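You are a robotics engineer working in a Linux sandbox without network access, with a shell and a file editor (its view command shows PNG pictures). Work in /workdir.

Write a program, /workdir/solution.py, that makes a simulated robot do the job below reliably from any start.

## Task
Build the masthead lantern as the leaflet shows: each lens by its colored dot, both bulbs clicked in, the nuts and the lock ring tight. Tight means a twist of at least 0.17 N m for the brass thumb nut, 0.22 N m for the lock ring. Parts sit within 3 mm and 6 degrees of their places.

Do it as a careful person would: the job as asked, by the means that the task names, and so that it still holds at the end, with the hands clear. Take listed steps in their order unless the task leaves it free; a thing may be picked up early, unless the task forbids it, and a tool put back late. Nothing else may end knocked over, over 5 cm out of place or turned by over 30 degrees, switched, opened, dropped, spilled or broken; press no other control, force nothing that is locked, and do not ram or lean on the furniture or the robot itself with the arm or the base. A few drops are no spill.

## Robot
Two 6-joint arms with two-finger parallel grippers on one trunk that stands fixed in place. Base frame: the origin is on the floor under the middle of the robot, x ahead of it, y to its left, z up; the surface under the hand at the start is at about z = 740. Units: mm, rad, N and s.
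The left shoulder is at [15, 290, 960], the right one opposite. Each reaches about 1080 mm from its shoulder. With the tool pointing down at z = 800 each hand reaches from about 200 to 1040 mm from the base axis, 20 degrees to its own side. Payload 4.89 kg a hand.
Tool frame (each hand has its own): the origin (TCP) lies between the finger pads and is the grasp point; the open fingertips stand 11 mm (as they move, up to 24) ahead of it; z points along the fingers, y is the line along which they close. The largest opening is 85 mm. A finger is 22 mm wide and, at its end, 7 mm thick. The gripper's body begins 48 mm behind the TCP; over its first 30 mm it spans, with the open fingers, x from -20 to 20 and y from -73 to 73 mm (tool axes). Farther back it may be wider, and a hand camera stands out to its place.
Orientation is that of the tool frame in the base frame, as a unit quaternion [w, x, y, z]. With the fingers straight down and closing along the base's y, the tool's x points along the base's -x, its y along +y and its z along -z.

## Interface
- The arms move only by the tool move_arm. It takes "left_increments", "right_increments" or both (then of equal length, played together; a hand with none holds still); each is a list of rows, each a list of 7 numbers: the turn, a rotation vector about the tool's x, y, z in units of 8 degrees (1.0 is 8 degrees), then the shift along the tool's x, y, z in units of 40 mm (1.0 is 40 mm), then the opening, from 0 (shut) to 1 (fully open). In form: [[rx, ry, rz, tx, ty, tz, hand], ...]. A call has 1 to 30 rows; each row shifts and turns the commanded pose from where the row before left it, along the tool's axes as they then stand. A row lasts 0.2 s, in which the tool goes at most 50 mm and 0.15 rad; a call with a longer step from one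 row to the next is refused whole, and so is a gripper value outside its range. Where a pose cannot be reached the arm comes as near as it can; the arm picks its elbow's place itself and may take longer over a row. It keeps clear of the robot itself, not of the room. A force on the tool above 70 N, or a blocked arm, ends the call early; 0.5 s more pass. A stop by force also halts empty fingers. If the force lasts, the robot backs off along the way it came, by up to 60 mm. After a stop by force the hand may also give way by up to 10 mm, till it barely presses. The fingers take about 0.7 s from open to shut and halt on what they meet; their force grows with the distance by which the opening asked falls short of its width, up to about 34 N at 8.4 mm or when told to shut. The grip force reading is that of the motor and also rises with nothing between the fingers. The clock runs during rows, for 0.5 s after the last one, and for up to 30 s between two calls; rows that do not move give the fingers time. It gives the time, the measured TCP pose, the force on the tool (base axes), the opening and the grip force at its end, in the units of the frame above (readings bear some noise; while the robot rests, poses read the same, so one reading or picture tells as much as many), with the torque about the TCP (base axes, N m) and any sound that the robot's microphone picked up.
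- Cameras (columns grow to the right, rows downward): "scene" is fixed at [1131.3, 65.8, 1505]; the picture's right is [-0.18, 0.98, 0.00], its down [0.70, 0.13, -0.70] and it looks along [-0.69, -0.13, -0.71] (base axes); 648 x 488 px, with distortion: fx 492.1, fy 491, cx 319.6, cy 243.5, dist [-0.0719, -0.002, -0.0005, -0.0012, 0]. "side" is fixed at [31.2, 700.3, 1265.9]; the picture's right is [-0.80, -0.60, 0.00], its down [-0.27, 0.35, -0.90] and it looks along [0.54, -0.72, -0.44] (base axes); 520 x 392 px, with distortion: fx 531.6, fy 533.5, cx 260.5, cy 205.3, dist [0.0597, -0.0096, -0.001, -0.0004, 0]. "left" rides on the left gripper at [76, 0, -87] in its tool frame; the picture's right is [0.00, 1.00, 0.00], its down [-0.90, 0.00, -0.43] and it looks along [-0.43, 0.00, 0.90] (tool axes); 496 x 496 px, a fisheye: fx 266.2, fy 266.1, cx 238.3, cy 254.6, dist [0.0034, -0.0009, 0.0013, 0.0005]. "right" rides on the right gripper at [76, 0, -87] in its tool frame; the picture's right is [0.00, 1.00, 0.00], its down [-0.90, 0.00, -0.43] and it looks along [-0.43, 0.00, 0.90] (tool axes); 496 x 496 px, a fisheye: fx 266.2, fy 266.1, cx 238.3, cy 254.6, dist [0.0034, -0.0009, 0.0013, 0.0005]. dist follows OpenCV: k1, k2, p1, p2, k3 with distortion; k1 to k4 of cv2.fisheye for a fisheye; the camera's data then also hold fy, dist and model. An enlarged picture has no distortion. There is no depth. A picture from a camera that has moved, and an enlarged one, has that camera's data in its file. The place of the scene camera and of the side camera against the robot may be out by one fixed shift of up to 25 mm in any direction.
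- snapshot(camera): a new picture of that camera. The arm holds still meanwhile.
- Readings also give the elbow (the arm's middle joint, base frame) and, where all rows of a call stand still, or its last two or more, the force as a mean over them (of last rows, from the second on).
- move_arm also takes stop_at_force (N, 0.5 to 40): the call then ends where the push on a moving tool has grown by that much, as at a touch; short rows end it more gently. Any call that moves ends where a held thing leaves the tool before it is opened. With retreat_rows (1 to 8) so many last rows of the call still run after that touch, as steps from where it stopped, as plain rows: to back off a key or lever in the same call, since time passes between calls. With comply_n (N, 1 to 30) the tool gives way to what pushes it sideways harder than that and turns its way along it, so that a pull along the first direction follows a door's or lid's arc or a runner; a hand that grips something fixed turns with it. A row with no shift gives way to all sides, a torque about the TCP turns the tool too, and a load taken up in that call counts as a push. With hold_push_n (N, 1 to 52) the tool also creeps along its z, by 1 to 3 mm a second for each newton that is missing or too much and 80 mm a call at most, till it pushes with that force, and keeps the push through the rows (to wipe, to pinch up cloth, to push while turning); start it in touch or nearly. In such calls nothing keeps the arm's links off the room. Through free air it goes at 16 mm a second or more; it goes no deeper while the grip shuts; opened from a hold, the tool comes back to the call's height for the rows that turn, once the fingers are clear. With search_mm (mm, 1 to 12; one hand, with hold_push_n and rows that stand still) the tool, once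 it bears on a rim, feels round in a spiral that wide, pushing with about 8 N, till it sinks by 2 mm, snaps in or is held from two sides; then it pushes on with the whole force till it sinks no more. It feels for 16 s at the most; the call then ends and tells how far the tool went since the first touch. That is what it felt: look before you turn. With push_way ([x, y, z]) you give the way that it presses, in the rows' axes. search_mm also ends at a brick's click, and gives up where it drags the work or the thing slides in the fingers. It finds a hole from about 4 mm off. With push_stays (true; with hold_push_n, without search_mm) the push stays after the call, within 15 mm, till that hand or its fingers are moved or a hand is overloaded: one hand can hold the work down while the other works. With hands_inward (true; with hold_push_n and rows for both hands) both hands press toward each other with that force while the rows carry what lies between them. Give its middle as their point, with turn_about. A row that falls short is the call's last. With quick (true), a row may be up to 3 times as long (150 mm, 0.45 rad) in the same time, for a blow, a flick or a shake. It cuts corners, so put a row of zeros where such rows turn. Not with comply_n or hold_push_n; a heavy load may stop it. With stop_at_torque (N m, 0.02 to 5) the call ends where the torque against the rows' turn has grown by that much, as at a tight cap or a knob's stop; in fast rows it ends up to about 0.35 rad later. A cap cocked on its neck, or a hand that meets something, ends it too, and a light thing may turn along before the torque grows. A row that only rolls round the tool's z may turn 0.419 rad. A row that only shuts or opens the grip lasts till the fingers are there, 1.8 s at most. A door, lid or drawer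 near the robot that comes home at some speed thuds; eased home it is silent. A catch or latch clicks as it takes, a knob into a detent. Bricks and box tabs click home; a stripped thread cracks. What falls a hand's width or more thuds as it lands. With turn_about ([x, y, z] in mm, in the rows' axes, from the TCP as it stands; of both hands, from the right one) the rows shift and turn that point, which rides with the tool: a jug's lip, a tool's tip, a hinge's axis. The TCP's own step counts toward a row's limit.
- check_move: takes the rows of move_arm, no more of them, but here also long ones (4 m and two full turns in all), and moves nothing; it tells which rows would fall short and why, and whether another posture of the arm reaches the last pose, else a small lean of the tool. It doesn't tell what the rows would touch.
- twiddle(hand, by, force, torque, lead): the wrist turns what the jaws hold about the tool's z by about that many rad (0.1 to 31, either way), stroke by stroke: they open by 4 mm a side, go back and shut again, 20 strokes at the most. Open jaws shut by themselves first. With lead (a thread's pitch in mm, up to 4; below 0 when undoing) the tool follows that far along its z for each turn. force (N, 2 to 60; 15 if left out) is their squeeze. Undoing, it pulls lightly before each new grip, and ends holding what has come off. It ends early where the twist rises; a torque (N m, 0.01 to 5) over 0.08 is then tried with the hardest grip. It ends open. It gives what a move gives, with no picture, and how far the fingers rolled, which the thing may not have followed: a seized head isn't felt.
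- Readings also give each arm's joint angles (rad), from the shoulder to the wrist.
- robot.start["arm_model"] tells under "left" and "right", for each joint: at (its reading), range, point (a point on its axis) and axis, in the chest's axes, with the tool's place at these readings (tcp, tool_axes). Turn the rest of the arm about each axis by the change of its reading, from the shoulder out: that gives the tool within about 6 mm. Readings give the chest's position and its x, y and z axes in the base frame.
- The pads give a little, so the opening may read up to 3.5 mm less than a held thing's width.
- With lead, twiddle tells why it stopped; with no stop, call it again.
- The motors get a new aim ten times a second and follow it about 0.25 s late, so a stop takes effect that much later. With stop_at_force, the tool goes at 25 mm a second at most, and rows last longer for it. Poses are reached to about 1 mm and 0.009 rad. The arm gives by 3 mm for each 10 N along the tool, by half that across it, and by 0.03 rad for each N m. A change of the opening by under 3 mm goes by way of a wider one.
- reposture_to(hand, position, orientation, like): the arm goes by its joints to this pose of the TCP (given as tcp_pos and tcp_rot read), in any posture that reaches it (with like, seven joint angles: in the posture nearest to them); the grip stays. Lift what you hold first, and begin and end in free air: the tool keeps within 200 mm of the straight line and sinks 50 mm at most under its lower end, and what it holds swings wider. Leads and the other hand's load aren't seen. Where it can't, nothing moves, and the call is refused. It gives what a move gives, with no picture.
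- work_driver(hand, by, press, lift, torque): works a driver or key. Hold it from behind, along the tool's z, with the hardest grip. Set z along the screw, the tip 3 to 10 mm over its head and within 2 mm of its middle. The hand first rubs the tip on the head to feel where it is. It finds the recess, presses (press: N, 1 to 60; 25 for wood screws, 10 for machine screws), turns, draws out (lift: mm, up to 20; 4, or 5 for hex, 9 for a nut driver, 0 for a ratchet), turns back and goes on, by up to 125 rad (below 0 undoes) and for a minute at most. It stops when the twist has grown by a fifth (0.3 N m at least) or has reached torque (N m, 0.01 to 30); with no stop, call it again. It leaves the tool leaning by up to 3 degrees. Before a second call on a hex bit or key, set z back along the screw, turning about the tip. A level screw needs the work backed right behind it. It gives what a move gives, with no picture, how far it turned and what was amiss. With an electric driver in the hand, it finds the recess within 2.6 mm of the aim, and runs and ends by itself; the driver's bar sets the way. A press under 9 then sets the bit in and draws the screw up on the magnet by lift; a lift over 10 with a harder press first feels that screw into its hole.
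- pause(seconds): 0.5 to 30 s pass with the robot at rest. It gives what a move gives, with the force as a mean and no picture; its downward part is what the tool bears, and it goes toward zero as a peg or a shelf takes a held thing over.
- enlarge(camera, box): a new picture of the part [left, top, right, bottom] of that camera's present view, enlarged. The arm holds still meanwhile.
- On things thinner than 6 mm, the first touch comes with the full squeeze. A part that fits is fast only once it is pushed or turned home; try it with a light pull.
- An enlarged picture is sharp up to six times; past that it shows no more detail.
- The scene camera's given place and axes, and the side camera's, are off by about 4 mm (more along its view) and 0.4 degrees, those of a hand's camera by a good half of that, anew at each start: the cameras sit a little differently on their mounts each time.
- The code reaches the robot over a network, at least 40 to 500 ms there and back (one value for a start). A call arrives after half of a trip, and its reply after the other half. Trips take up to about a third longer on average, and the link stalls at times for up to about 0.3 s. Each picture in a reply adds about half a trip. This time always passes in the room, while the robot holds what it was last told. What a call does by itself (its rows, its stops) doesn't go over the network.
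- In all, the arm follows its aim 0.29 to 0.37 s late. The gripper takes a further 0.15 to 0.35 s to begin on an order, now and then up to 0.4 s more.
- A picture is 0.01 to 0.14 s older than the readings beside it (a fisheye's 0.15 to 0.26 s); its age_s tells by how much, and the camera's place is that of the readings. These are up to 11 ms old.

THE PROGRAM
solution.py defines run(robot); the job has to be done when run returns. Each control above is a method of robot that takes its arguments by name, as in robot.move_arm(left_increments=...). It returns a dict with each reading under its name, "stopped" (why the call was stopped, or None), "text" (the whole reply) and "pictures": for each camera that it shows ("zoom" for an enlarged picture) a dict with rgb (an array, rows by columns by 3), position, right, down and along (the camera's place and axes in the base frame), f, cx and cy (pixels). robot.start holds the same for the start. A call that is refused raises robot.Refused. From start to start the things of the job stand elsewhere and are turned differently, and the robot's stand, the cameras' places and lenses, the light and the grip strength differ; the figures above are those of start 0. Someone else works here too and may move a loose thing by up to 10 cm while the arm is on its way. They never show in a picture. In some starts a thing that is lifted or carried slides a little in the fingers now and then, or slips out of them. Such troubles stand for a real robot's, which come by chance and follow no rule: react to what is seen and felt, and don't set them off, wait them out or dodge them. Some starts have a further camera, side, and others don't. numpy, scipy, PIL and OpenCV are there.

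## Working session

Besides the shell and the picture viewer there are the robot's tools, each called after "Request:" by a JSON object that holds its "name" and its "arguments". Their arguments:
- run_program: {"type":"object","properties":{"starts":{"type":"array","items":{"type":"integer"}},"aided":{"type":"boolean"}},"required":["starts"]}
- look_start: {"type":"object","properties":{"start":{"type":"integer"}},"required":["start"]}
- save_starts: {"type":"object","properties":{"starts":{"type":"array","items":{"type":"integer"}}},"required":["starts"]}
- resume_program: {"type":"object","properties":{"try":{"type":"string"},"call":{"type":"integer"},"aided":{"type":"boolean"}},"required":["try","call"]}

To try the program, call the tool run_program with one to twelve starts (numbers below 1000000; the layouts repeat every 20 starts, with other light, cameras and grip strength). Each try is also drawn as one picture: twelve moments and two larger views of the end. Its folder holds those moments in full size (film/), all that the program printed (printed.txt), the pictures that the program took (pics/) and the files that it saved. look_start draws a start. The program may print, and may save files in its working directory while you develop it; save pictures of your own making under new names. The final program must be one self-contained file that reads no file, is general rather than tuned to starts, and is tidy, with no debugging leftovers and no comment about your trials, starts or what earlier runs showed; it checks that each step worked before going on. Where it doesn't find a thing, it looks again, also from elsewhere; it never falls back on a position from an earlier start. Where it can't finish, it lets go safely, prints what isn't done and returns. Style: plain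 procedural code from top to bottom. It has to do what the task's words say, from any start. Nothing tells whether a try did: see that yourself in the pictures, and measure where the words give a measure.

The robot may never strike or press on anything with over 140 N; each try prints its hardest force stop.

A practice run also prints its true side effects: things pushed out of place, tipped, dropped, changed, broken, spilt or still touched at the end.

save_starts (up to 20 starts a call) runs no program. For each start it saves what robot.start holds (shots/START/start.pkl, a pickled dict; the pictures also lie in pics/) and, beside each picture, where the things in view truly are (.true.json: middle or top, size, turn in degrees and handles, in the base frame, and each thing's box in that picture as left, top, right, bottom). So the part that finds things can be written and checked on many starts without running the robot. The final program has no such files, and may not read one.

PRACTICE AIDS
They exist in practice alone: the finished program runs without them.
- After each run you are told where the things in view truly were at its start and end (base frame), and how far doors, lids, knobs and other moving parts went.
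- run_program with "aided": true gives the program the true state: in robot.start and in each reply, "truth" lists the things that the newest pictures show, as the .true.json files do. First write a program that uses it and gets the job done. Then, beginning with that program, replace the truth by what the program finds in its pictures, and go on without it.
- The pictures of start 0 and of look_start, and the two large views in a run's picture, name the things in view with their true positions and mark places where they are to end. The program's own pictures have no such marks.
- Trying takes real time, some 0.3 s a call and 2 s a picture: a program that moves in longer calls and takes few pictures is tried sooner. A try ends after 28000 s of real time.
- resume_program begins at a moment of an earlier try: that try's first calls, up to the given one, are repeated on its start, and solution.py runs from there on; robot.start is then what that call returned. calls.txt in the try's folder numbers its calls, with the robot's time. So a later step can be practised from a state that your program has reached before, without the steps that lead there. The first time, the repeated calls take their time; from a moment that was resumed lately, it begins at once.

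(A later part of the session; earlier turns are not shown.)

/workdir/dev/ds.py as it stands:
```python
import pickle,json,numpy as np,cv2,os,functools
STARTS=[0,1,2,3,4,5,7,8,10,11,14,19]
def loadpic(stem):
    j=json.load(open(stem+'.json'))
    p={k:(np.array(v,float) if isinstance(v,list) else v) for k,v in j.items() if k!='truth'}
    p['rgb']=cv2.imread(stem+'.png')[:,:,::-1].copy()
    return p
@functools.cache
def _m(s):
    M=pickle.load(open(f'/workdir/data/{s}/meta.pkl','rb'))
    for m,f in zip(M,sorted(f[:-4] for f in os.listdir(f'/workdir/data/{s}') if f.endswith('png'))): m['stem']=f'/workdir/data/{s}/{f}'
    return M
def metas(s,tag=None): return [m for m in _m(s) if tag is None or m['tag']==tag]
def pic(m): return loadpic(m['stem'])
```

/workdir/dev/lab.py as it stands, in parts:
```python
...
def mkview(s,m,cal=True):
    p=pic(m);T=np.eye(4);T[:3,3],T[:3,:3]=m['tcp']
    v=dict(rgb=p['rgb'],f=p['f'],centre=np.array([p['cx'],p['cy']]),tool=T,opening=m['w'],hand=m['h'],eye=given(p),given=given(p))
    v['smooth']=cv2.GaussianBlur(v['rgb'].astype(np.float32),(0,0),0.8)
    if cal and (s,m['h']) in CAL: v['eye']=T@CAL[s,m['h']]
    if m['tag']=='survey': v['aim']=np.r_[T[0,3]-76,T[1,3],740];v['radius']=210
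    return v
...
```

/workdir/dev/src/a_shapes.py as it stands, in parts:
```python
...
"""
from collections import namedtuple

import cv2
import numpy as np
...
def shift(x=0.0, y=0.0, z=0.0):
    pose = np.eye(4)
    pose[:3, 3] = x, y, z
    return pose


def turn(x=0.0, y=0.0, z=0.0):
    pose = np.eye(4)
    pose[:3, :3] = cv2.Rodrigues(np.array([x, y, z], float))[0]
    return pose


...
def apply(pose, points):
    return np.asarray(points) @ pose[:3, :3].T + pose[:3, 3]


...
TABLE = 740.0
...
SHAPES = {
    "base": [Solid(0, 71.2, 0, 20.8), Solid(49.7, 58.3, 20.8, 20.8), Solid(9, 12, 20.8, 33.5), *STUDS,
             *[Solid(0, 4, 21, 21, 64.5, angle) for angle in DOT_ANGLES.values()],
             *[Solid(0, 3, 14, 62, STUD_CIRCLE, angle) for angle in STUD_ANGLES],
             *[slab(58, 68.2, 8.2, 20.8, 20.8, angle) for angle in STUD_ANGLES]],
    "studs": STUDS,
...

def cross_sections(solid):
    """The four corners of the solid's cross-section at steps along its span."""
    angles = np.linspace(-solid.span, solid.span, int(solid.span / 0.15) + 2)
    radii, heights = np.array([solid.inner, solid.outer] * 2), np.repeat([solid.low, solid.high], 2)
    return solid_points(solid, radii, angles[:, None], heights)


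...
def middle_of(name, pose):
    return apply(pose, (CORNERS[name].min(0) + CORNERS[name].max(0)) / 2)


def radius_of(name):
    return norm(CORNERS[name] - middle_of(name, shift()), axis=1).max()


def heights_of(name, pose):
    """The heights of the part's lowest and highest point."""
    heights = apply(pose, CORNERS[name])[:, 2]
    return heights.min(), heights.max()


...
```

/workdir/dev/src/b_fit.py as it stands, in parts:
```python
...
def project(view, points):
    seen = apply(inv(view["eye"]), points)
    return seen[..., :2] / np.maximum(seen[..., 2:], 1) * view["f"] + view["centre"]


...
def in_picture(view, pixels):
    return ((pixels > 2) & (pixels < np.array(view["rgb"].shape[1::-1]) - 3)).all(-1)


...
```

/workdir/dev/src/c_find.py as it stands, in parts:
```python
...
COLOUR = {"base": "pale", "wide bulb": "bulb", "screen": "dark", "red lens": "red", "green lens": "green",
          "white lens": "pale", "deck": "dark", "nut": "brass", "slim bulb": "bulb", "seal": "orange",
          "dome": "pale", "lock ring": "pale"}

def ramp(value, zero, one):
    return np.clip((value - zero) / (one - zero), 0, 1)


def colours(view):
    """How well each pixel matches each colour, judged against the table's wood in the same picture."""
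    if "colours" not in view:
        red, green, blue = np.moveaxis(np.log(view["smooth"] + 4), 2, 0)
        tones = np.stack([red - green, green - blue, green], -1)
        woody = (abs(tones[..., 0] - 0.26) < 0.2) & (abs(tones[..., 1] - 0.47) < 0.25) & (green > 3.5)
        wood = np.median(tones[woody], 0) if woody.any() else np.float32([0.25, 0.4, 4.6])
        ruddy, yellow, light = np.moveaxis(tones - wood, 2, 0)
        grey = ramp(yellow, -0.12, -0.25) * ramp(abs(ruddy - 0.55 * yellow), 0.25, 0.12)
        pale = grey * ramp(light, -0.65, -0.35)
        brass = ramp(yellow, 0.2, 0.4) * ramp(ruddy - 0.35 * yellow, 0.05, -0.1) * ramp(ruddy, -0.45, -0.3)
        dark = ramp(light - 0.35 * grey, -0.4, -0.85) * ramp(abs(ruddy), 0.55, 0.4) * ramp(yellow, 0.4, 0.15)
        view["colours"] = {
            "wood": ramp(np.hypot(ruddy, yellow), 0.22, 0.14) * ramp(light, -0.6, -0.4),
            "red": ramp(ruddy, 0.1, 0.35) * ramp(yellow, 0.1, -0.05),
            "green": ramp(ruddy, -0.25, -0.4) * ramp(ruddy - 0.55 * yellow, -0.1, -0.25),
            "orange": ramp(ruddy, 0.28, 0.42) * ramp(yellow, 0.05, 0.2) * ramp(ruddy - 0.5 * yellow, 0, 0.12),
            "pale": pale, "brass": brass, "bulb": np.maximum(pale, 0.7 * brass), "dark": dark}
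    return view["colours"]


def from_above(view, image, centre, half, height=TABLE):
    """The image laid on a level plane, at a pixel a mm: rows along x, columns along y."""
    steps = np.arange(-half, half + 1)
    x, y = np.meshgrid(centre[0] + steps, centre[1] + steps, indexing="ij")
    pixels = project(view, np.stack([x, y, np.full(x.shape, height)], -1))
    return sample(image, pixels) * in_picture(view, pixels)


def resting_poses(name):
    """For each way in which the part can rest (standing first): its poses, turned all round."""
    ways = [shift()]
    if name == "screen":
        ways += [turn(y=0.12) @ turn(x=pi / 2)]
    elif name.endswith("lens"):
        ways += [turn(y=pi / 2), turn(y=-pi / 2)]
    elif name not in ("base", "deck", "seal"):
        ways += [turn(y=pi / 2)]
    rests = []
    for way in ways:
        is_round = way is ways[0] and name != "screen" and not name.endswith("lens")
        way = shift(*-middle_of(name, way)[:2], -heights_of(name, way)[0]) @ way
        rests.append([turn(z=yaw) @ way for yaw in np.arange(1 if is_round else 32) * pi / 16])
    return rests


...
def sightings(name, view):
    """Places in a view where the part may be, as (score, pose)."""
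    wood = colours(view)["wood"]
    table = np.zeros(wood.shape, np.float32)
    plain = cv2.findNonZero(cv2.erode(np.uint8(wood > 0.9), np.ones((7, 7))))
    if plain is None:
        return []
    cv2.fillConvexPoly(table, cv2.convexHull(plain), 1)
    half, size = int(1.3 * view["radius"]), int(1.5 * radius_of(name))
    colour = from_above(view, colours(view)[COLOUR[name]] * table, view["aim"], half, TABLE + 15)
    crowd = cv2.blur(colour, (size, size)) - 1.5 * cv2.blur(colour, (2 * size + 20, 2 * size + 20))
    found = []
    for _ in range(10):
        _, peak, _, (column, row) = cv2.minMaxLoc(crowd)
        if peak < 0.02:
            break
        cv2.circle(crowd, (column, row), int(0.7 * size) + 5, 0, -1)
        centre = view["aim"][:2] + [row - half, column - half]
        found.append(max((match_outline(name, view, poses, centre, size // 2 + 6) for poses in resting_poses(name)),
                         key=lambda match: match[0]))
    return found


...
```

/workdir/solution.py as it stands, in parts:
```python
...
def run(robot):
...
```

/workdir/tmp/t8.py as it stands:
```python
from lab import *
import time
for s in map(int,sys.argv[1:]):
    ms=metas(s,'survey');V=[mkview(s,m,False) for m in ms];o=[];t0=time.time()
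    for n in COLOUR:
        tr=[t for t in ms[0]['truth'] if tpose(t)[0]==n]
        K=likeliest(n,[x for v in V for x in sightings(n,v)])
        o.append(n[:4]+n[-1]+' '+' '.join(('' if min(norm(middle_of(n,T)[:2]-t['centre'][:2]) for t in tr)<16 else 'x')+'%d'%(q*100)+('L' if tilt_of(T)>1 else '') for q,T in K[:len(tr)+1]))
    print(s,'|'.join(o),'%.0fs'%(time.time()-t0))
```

View /workdir/tmp/a.png

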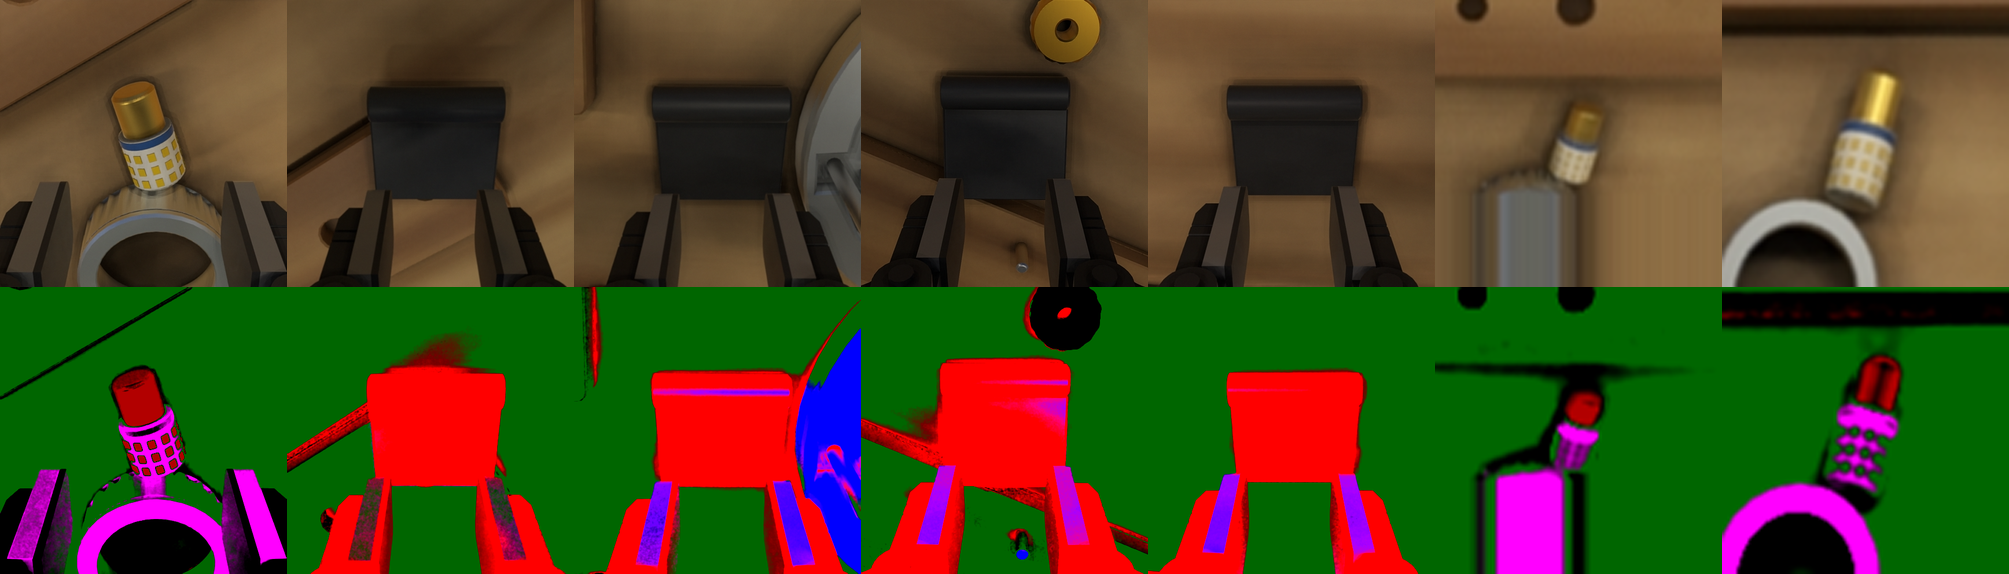

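```bash
cd /workdir && python3 - <<'EOF'
p='dev/src/c_find.py';s=open(p).read()
a=s.index('def resting_poses')
s=s[:a]+'''def resting_poses(name, steps):
    """For each way in which the part can rest (standing first): its poses, turned all round."""
    standing = [turn(z=2 * pi * step / steps) for step in range(steps)]
    if name == "screen":
        rests = [standing, [pose @ turn(y=0.12) @ turn(x=pi / 2) for pose in standing]]
    elif name.endswith("lens"):
        rests = [standing] + [[pose @ turn(y=side) for pose in standing[:steps // 2]] for side in (pi / 2, -pi / 2)]
    elif name in ("base", "deck", "seal"):
        rests = [standing[:1]]
    else:
        rests = [standing[:1], [pose @ turn(y=pi / 2) for pose in standing]]
    return [[shift(*-middle_of(name, pose)[:2], -heights_of(name, pose)[0]) @ pose for pose in poses]
            for poses in rests]


def silhouette(name, pose, eye, centre, half, height):
    """What the part's colour covers of a level plane as seen from the eye, drawn as from_above does."""
    drawing = np.zeros((2 * half + 1, 2 * half + 1), np.uint8)
    mirrors_wood = name in ("base", "lock ring", "wide bulb", "slim bulb") and pose[2, 2] > 0.9
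    for solid in SHAPES[name][:1 if mirrors_wood else None]:
        rays = apply(pose, cross_sections(solid)[:, 2 * mirrors_wood:]) - eye
        spots = eye[:2] + rays[..., :2] * (height - eye[2]) / rays[..., 2:] - centre + half
        spots = np.round(16 * spots[..., ::-1]).astype(np.int32)
        for piece in [spots[i:i + 2] for i in range(len(spots) - 1)] if solid.inner else [spots]:
            cv2.fillConvexPoly(drawing, cv2.convexHull(piece.reshape(-1, 2)), 1, shift=4)
    return drawing


def match_outlines(name, view, poses, centre, slack, ground=TABLE):
    """Each resting pose at its best place within `slack` of the centre, as (score, pose), best first."""
    half, height = int(1.25 * radius_of(name)) + 6, ground + middle_of(name, poses[0])[2]
    own, wood = (from_above(view, colours(view)[colour], centre, half + slack, height)
                 for colour in (COLOUR[name], "wood"))
    busy = np.maximum(own, 0.6 * (1 - wood))
    matches = []
    for pose in poses:
        pose = shift(*centre, ground) @ pose
        body = silhouette(name, pose, view["eye"][:3, 3], centre, half, height)
        fringe = cv2.dilate(body, cv2.getStructuringElement(cv2.MORPH_ELLIPSE, (7, 7))) - body
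        inner, outer = (cv2.matchTemplate(image, np.float32(mask), cv2.TM_CCORR) / max(cv2.countNonZero(mask), 1)
                        for image, mask in ((own, body), (busy, fringe)))
        _, score, _, (column, row) = cv2.minMaxLoc(inner - outer)
        matches.append((score, shift(row - slack, column - slack) @ pose))
    return sorted(matches, key=lambda match: -match[0])


def sightings(name, views):
    """Places where the part may be, as (score, pose), best first."""
    size, rests, found = int(1.4 * radius_of(name)), resting_poses(name, 16), []
    for view in views:
        table = np.zeros(view["rgb"].shape[:2], np.float32)
        plain = cv2.findNonZero(cv2.erode(np.uint8(colours(view)["wood"] > 0.9), np.ones((7, 7))))
        if plain is not None:
            cv2.fillConvexPoly(table, cv2.convexHull(plain), 1)
        half = int(1.1 * view["radius"])
        own, wood = (from_above(view, colours(view)[colour] * table, view["aim"], half, TABLE + 15)
                     for colour in (COLOUR[name], "wood"))
        crowd = cv2.GaussianBlur(own, (0, 0), size / 4) * ramp(cv2.blur(wood, (2 * size, 2 * size)), 0.3, 0.7)
        for _ in range(16):
            _, peak, _, (column, row) = cv2.minMaxLoc(crowd)
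            if peak < 0.06:
                break
            cv2.circle(crowd, (column, row), int(0.65 * size) + 3, 0, -1)
            centre = view["aim"][:2] + [row - half, column - half]
            found += [(*match_outlines(name, view, poses, centre, size // 3 + 5)[0], view) for poses in rests]
    checked, kept = [], []
    for score, pose, view in sorted(found, key=lambda match: -match[0])[:30]:
        if score > 0.2:
            pose, shown = fit(name, pose, [view], [0, 0, 0.2, 3, 3, 0], 4)
            checked.append((score * (shown + 0.1), pose))
    for score, pose in sorted(checked, key=lambda match: -match[0]):
        if score > 0.08 and all(norm(middle_of(name, pose) - middle_of(name, other)) > 20 for _, other in kept):
            kept.append((score, pose))
    return kept


'''
s=s.replace('"wood": ramp(np.hypot(ruddy, yellow), 0.22, 0.14) * ramp(light, -0.6, -0.4)','"wood": ramp(np.hypot(ruddy, yellow), 0.24, 0.16) * ramp(light, -0.8, -0.5)')
s=s.replace('np.maximum(pale, 0.7 * brass)','np.maximum(pale, 0.5 * brass)')
open(p,'w').write(s)
p='dev/src/a_shapes.py';s=open(p).read()
s=s.replace('def cross_sections','@cache\ndef cross_sections').replace('from collections import namedtuple\n','from collections import namedtuple\nfrom functools import cache\n').replace('def radius_of','@cache\ndef radius_of')
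open(p,'w').write(s)
EOF
sed -i 's/mkview(s,m,False)/mkview(s,m)/' tmp/t8.py; (./py tmp/t8.py 0 1 2 3 4 5 > tmp/o1 & ./py tmp/t8.py 7 8 10 11 14 19 > tmp/o2; wait); cat tmp/o1 tmp/o2
```

```text
Traceback (most recent call last):
  File "/workdir/tmp/t8.py", line 7, in <module>
    K=likeliest(n,[x for v in V for x in sightings(n,v)])
      ^^^^^^^^^
NameError: name 'likeliest' is not defined
Traceback (most recent call last):
  File "/workdir/tmp/t8.py", line 7, in <module>
    K=likeliest(n,[x for v in V for x in sightings(n,v)])
      ^^^^^^^^^
NameError: name 'likeliest' is not defined
```

```bash
cd /workdir && sed -i 's/K=likeliest.*/K=sightings(n,V)/' tmp/t8.py; (./py tmp/t8.py 0 1 2 3 4 5 > tmp/o1 & ./py tmp/t8.py 7 8 10 11 14 19 > tmp/o2; wait); cat tmp/o1 tmp/o2
```

```text
0 basee 39|wideb 63 x26L|scren 53 42 41 x24|red s 62 x18|grees 49 x10|whits 43 x27L|deckk 37|nutt 58 57 54|slimb 59 x30|seall 61|domee 70 x14L|lockg x26L 23 34s
1 basee 29|wideb 54 x31|scren 43 26 24 x21|red s 73 x8L|grees 58|whits 47 x15|deckk 47|nutt 54 51 50|slimb 57 x39|seall 56|domee 61 x12L|lockg x14L x13L 36s
2 basee 33|wideb 55 x24|scren 47 31 25 25L|red s 77 x8L|grees 43|whits 56 x24L|deckk 34|nutt 59 55 42|slimb 58 x47|seall 26|domee 65 x12L|lockg 24 x21L 30s
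3 basee 29|wideb 55 x23|scren 50 38 33 x23|red s 80 x36|grees 37 x17|whits 40 x29|deckk 40|nutt 56 46 34|slimb 48 x38|seall 59|domee 40 x15L|lockg x13L x12L 32s
4 basee 34|wideb 54 x34|scren 62 48 37L 23L|red s 53 x8|grees 43 x28|whits 67 x17|deckk 33|nutt 54 54 53|slimb 55 x33|seall 51|domee 64 x18L|lockg x19L x18L 33s
5 basee 36|wideb 65 x26|scren 50 45 32 20L|red s 59 x16|grees 55|whits 50 x23L|deckk 31|nutt 50 48 44|slimb 60 x33|seall 60|domee 49 x13L|lockg 33 x15L 34s
7 basee 34|wideb 61 x34|scren 47 24 23L x21|red s 52|grees 60|whits 47 x17L|deckk 35|nutt 50 47 45|slimb 59 x35|seall 51|domee 44 x13L|lockg 22 x16L 33s
8 basee 33|wideb 66 x25|scren 47 41 28 x19L|red s 45 x11|grees 88 x34|whits 45 x25L|deckk 51|nutt 54 54 52|slimb 49 x41|seall 64|domee 62 x17L|lockg x21L x18L 35s
10 basee 31 x8|wideb 67 x24|scren 64 43 x21 21|red s 63 x27|grees 61 x14|whits 68 x28L|deckk 47|nutt 49 47 46|slimb 52 x41|seall 57|domee 63 x20L|lockg x22L x21L 32s
11 basee 41 x8|wideb x26 x22L|scren 28 23 x17 16|red s 53 37|grees 43|whits 70 x42|deckk 35|nutt 52 44 43|slimb 59 x22L|seall 49|domee 53 x17L|lockg x21L x12L 30s
14 basee 30|wideb 45 x26|scren 50 34 20 19L|red s 75 x21|grees 70 x8|whits 58 x17|deckk 57|nutt 55 53 50|slimb 54 x39|seall 54|domee 56 x16L|lockg 38 x14L 28s
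19 basee 30|wideb 52 x24|scren 46L 44 25 20L|red s 54 x28|grees 46|whits 57 x23|deckk 52|nutt 53 50 46|slimb 46 x27|seall 63|domee 60 x11L|lockg x16L x14L 35s
```

```bash
cd /workdir && python3 - <<'EOF'
p='dev/src/c_find.py';s=open(p).read()
a=s.index('def silhouette');b=s.index('def sightings')
s=s[:a]+'''def silhouette(shape, pose, eye, centre, half, height):
    """What the shape covers of a level plane as seen from the eye, drawn as from_above does."""
    drawing = np.zeros((2 * half + 1, 2 * half + 1), np.uint8)
    for solid in shape:
        rays = apply(pose, cross_sections(solid)) - eye
        spots = eye[:2] + rays[..., :2] * (height - eye[2]) / rays[..., 2:] - centre + half
        spots = np.round(16 * spots[..., ::-1]).astype(np.int32)
        is_hollow = 10 < solid.inner < 100
        for piece in [spots[i:i + 2] for i in range(len(spots) - 1)] if is_hollow else [spots]:
            cv2.fillConvexPoly(drawing, cv2.convexHull(piece.reshape(-1, 2)), 1, shift=4)
    return drawing


def match_outlines(name, view, poses, centre, slack, ground=TABLE):
    """Each resting pose at its best place within `slack` of the centre, as (score, pose), best first."""
    half, height = int(1.25 * radius_of(name)) + 6, ground + middle_of(name, poses[0])[2]
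    own, wood = (from_above(view, colours(view)[colour], centre, half + slack, height)
                 for colour in (COLOUR[name], "wood"))
    busy = np.maximum(own, 0.6 * (1 - wood))
    matches = []
    for pose in poses:
        pose = shift(*centre, ground) @ pose
        seen_so = pose, view["eye"][:3, 3], centre, half, height
        body = silhouette(SHAPES[name], *seen_so)
        fringe = cv2.dilate(body, cv2.getStructuringElement(cv2.MORPH_ELLIPSE, (7, 7))) - body
        if name in MIRRORING_SIDES and pose[2, 2] > 0.9:
            body = silhouette([SHAPES[name][0]._replace(low=SHAPES[name][0].high)], *seen_so)
        inner, outer = (cv2.matchTemplate(image, np.float32(mask), cv2.TM_CCORR) / max(cv2.countNonZero(mask), 1)
                        for image, mask in ((own, body), (busy, fringe)))
        _, score, _, (column, row) = cv2.minMaxLoc(inner - outer)
        matches.append((score, shift(row - slack, column - slack) @ pose))
    return sorted(matches, key=lambda match: -match[0])


'''+s[b:]
s=s.replace('size // 3 + 5','size // 2 + 6').replace('norm(middle_of(name, pose) - middle_of(name, other)) > 20','norm((middle_of(name, pose) - middle_of(name, other))[:2]) > 18')
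s=s.replace('\n\n\ndef ramp','\nMIRRORING_SIDES = ("base", "lock ring", "wide bulb", "slim bulb")\n\n\ndef ramp')
open(p,'w').write(s)
EOF
cat > tmp/t11.py <<'EOF'
from lab import *
for m in metas(11,'survey'):
    v=mkview(11,m);c=np.array(m['truth'][10]['centre']);n='wide bulb'
    if in_picture(v,project(v,c)):
        for q,T in match_outlines(n,v,resting_poses(n,16)[1],c[:2],15)[:3]: print(q,middle_of(n,T),T[:3,2],fit(n,T,[v],[0,0,.2,3,3,0],4)[1])
import cProfile
V=[mkview(11,m) for m in metas(11,'survey')]
cProfile.run("for n in COLOUR: print(n,[(round(q,2),middle_of(n,T)[:2].round()) for q,T in sightings(n,V)[:5]])",'tmp/prof')
import pstats;pstats.Stats('tmp/prof').sort_stats('tottime').print_stats(8)
EOF
./py tmp/t11.py | sed 's/array//g' | cut -c1-200
```

```text
0.2750648260116577 [ 600.   -230.    749.45] [-1.  0.  0.] 0.21039310019178972
0.22724570333957672 [ 599.   -230.    749.45] [1. 0. 0.] 0.2652437456818876
0.20225702226161957 [ 601.   -228.    749.45] [-0.92  0.38  0.  ] 0.32837535501031584
0.2839376926422119 [ 597.   -229.    749.45] [ 0.92 -0.38  0.  ] 0.2637997615796404
0.2628479599952698 [ 599.   -229.    749.45] [-0.92  0.38  0.  ] 0.21153810819306498
0.2445591390132904 [ 599.   -230.    749.45] [-1.  0.  0.] 0.23042360098026723
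0.22665375471115112 [ 598.   -232.    749.45] [-0.71  0.71  0.  ] 0.21064605985636983
0.21570929884910583 [ 599.   -231.    749.45] [-0.92  0.38  0.  ] 0.3844851538698797
0.19074782729148865 [ 598.   -232.    749.45] [ 0.92 -0.38  0.  ] 0.29401773221563887
0.13643348217010498 [ 600.   -230.    749.45] [-0.92  0.38  0.  ] 0.2862458658935317
0.12098410725593567 [ 599.   -232.    749.45] [ 0.92 -0.38  0.  ] 0.4220891470066891
0.11647629737854004 [ 606.   -245.    749.45] [0.38 0.92 0.  ] 0.24107088959075687
base [(0.43, ([623.,  90.])), (0.08, ([643.,  98.]))]
wide bulb [(0.29, ([ 587., -336.])), (0.29, ([485.,  63.])), (0.21, ([810., 248.])), (0.15, ([ 804., -159.])), (0.14, ([427.,  83.]))]
screen [(0.31, ([493., -14.])), (0.24, ([ 349., -256.])), (0.18, ([527., -10.])), (0.17, ([ 645., -349.])), (0.1, ([717., 422.]))]
red lens [(0.53, ([490., 226.])), (0.41, ([493., 208.]))]
green lens [(0.43, ([404., 306.])), (0.28, ([424., 306.]))]
white lens [(0.71, ([447.,  84.])), (0.43, ([433., 104.])), (0.4, ([857., 232.])), (0.17, ([ 846., -145.])), (0.14, ([587., 131.]))]
deck [(0.36, ([666., 372.]))]
nut [(0.53, ([ 391., -137.])), (0.47, ([ 467., -143.]))]
slim bulb [(0.62, ([ 585., -338.])), (0.36, ([485.,  64.])), (0.23, ([808., 250.])), (0.19, ([423.,  90.])), (0.15, ([ 802., -162.]))]
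seal [(0.5, ([741., -71.]))]
dome [(0.53, ([ 733., -185.])), (0.18, ([824., 238.])), (0.11, ([473.,  69.])), (0.1, ([ 820., -148.]))]
lock ring [(0.45, ([ 647., -253.])), (0.21, ([832., 246.])), (0.12, ([ 723., -177.])), (0.12, ([ 826., -152.])), (0.11, ([587.,  47.]))]
Tue Dec 22 14:54:44 2026    tmp/prof

         2992287 function calls (2992209 primitive calls) in 37.488 seconds

   Ordered by: internal time
   List reduced from 249 to 8 due to restriction <8>

   ncalls  tottime  percall  cumtime  percall filename:lineno(function)
    23690   21.399    0.001   21.399    0.001 {matchTemplate}
    38134    2.218    0.000    2.218    0.000 {method 'reduce' of 'numpy.ufunc' objects}
    20985    1.925    0.000    3.556    0.000 /workdir/dev/src/b_fit.py:7(project)
    69127    1.792    0.000    1.801    0.000 /workdir/dev/src/a_shapes.py:39(apply)
    93715    1.361    0.000    1.361    0.000 {convexHull}
    12555    0.884    0.000    0.884    0.000 {remap}
     1124    0.690    0.001    0.732    0.001 /workdir/dev/src/a_shapes.py:146(outside)
     3282    0.607    0.000    2.320    0.001 /workdir/dev/src/b_fit.py:17(in_picture)
```

```bash
cd /workdir && ls && ls dev dev/src tmp
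```

```text
data
dev
pics
py
runs
shots
solution.py
start0
tmp
dev:
ba1.py
ba2.py
base0.py
cal.pkl
collect.py
ds.py
lab.py
meas.py
meas2.py
meas3.py
mech.py
mont.py
mosaic.py
src

dev/src:
a_shapes.py
b_fit.py
c_find.py

tmp:
b.png
left_0.png
left_1.png
m.png
m2.png
o1
o2
prof
scene_0.png
scene_1.png
scene_2.png
scene_3.png
t1.py
t10.py
t11.py
t2.py
t3.py
t4.py
t5.py
t6.py
t7.py
t8.py
t9.py
```

```bash
cd /workdir && cat dev/src/a_shapes.py
```

```text
"""Builds the masthead lantern with two arms and their hand cameras.

Lengths are in mm and angles in rad. A pose is a 4 x 4 matrix. A part's own frame has its
origin in its foot and its z pointing to its top.
"""
from collections import namedtuple
from functools import cache

import cv2
import numpy as np
from numpy import pi, radians
from numpy.linalg import inv, norm
from scipy.optimize import least_squares
from scipy.spatial.transform import Rotation

# ---------------------------------------------------------------- poses


def shift(x=0.0, y=0.0, z=0.0):
    pose = np.eye(4)
    pose[:3, 3] = x, y, z
    return pose


def turn(x=0.0, y=0.0, z=0.0):
    pose = np.eye(4)
    pose[:3, :3] = cv2.Rodrigues(np.array([x, y, z], float))[0]
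    return pose


def twist(six):
    return shift(*six[3:]) @ turn(*six[:3])


def rotvec(pose):
    return Rotation.from_matrix(pose[:3, :3]).as_rotvec()


def apply(pose, points):
    return np.asarray(points) @ pose[:3, :3].T + pose[:3, 3]


def wrap(angle):
    return (angle + pi) % (2 * pi) - pi


def yaw_of(pose):
    return np.arctan2(-pose[0, 1], pose[1, 1])


def tilt_of(pose):
    return np.arccos(np.clip(pose[2, 2], -1, 1))


def apart(a, b):
    return norm(a[:3, 3] - b[:3, 3])


# ---------------------------------------------------------------- shapes

# A solid is a piece of a tube about z. Its axis lies `out` from the origin in the direction
# `angle`, and it spans `span` to either side of that direction. With no height it is a marking.
Solid = namedtuple("Solid", "inner outer low high out angle span", defaults=(0.0, 0.0, pi))


def slab(near, far, half, low, high, angle=0.0):
    """A box, made as a narrow piece of a very wide tube."""
    wide = 1e4
    return Solid(wide + near, wide + far, low, high, -wide, angle, half / wide)


TABLE = 740.0
STUD_CIRCLE = 60.4
STUD_ANGLES = radians([0, 112.5, -112.5])
DOT_ANGLES = {"red lens": radians(56.25), "green lens": radians(-56.25), "white lens": pi}
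STUDS = [Solid(0, 2.3, 62, 77.5, STUD_CIRCLE, angle) for angle in STUD_ANGLES]
SHAPES = {
    "base": [Solid(0, 71.2, 0, 20.8), Solid(49.7, 58.3, 20.8, 20.8), Solid(9, 12, 20.8, 33.5), *STUDS,
             *[Solid(0, 4, 21, 21, 64.5, angle) for angle in DOT_ANGLES.values()],
             *[Solid(0, 3, 14, 62, STUD_CIRCLE, angle) for angle in STUD_ANGLES],
             *[slab(58, 68.2, 8.2, 20.8, 20.8, angle) for angle in STUD_ANGLES]],
    "studs": STUDS,
    "wide bulb": [Solid(0, 9.5, 15.5, 34.3), Solid(0, 7.2, 0.5, 15.5)],
    "screen": [Solid(3.7, 6.5, 0, 48), slab(6, 42.5, 1.5, 0, 48)],
    "red lens": [Solid(51.6, 56.5, 0, 47.6, -54, 0, radians(49))],
    "green lens": [Solid(51.6, 56.5, 0, 47.6, -54, 0, radians(49))],
    "white lens": [Solid(51.6, 56.5, 0, 47.6, -54, 0, radians(60.3))],
    "deck": [Solid(0, 70, 0, 5), Solid(0, 24.2, 5, 29.5), Solid(5.8, 15.2, 29.5, 44.2),
             *[Solid(0, 4, 5, 5, STUD_CIRCLE, angle) for angle in STUD_ANGLES]],
    "nut": [Solid(3.85, 11.2, 0, 16)],
    "slim bulb": [Solid(0, 8, 18.5, 36.5), Solid(0, 5.1, 1, 18.5)],
    "seal": [Solid(16.2, 23.7, 0, 8)],
    "dome": [Solid(0, 19.5, 33, 38.3), Solid(0, 21.1, 4.2, 33), Solid(0, 24, 0, 4.2)],
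    "lock ring": [Solid(21.8, 28.9, 20, 22.6), Solid(25.5, 28.9, 0, 20)],
}


def tip_ahead(opening):
    """How far the fingertips stand ahead of the TCP."""
    return 24 - 0.924 * (57 - np.sqrt(57 ** 2 - (opening / 2 - 5) ** 2))


def hand_shape(opening):
    half, tip = opening / 2, tip_ahead(opening)
    solids = [slab(-60, 100, 38, -150, -62)]
    for side in (pi / 2, -pi / 2):
        solids += [slab(half, half + 8, 11.5, tip - 38, tip + 0.5, side),
                   slab(half + 3, half + 16, 14, tip - 50, tip - 18, side),
                   slab(half / 2 + 2, half / 2 + 52, 20, -80, tip - 44, side)]
    return solids


def solid_points(solid, radius, angle, z):
    radius, angle, z = np.broadcast_arrays(radius, angle + solid.angle, z)
    return np.stack([solid.out * np.cos(solid.angle) + radius * np.cos(angle),
                     solid.out * np.sin(solid.angle) + radius * np.sin(angle), z], -1)


@cache
def cross_sections(solid):
    """The four corners of the solid's cross-section at steps along its span."""
    angles = np.linspace(-solid.span, solid.span, int(solid.span / 0.15) + 2)
    radii, heights = np.array([solid.inner, solid.outer] * 2), np.repeat([solid.low, solid.high], 2)
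    return solid_points(solid, radii, angles[:, None], heights)


CORNERS = {name: np.vstack([cross_sections(solid).reshape(-1, 3) for solid in shape])
           for name, shape in SHAPES.items()}


def middle_of(name, pose):
    return apply(pose, (CORNERS[name].min(0) + CORNERS[name].max(0)) / 2)


@cache
def radius_of(name):
    return norm(CORNERS[name] - middle_of(name, shift()), axis=1).max()


def heights_of(name, pose):
    """The heights of the part's lowest and highest point."""
    heights = apply(pose, CORNERS[name])[:, 2]
    return heights.min(), heights.max()


def outside(shape, points):
    """About how far each point lies outside the shape; below zero inside it."""
    x, y, z = np.moveaxis(points, -1, 0)
    least = np.full(z.shape, np.inf)
    for solid in shape:
        if solid.high > solid.low:
            cos, sin = np.cos(solid.angle), np.sin(solid.angle)
            ahead, aside = x * cos + y * sin - solid.out, y * cos - x * sin
            radius = np.sqrt(ahead ** 2 + aside ** 2)
            gap = np.maximum(radius - solid.outer, np.maximum(solid.low - z, z - solid.high))
            if solid.inner:
                gap = np.maximum(gap, solid.inner - radius)
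            if solid.span < pi:
                gap = np.maximum(gap, abs(aside) * np.cos(solid.span) - ahead * np.sin(solid.span))
            least = np.minimum(least, gap)
    return least


def edge_points(shape, eye, spacing=1.5):
    """Points along the edges and the outline that a shape shows to an eye, and their directions."""
    lines = []
    for solid in shape:
        radii = {solid.inner, solid.outer} - {0}
        heights = {solid.low, solid.high}
        upward = np.linspace(solid.low, solid.high, int((solid.high - solid.low) / spacing) + 1)
        for radius in radii:
            count = max(int(2 * solid.span * radius / spacing), int(8 * solid.span)) + 2
            lines += [solid_points(solid, radius, np.linspace(-solid.span, solid.span, count), z) for z in heights]
        if solid.span < pi:
            across = np.linspace(solid.inner, solid.outer, int((solid.outer - solid.inner) / spacing) + 1)
            for end in (-solid.span, solid.span):
                lines += [solid_points(solid, across, end, z) for z in heights]
                lines += [solid_points(solid, radius, end, upward) for radius in radii]
        x, y, _ = eye - solid_points(solid, 0, 0, 0)
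        graze = np.arccos(min(1, solid.outer / max(np.hypot(x, y), 1e-6)))
        for angle in wrap(np.arctan2(y, x) - solid.angle + np.array([graze, -graze])):
            if graze and abs(angle) < solid.span:
                lines.append(solid_points(solid, solid.outer, angle, upward))
    return (np.vstack([(line[1:] + line[:-1]) / 2 for line in lines]),
            np.vstack([line[1:] - line[:-1] for line in lines]))
```

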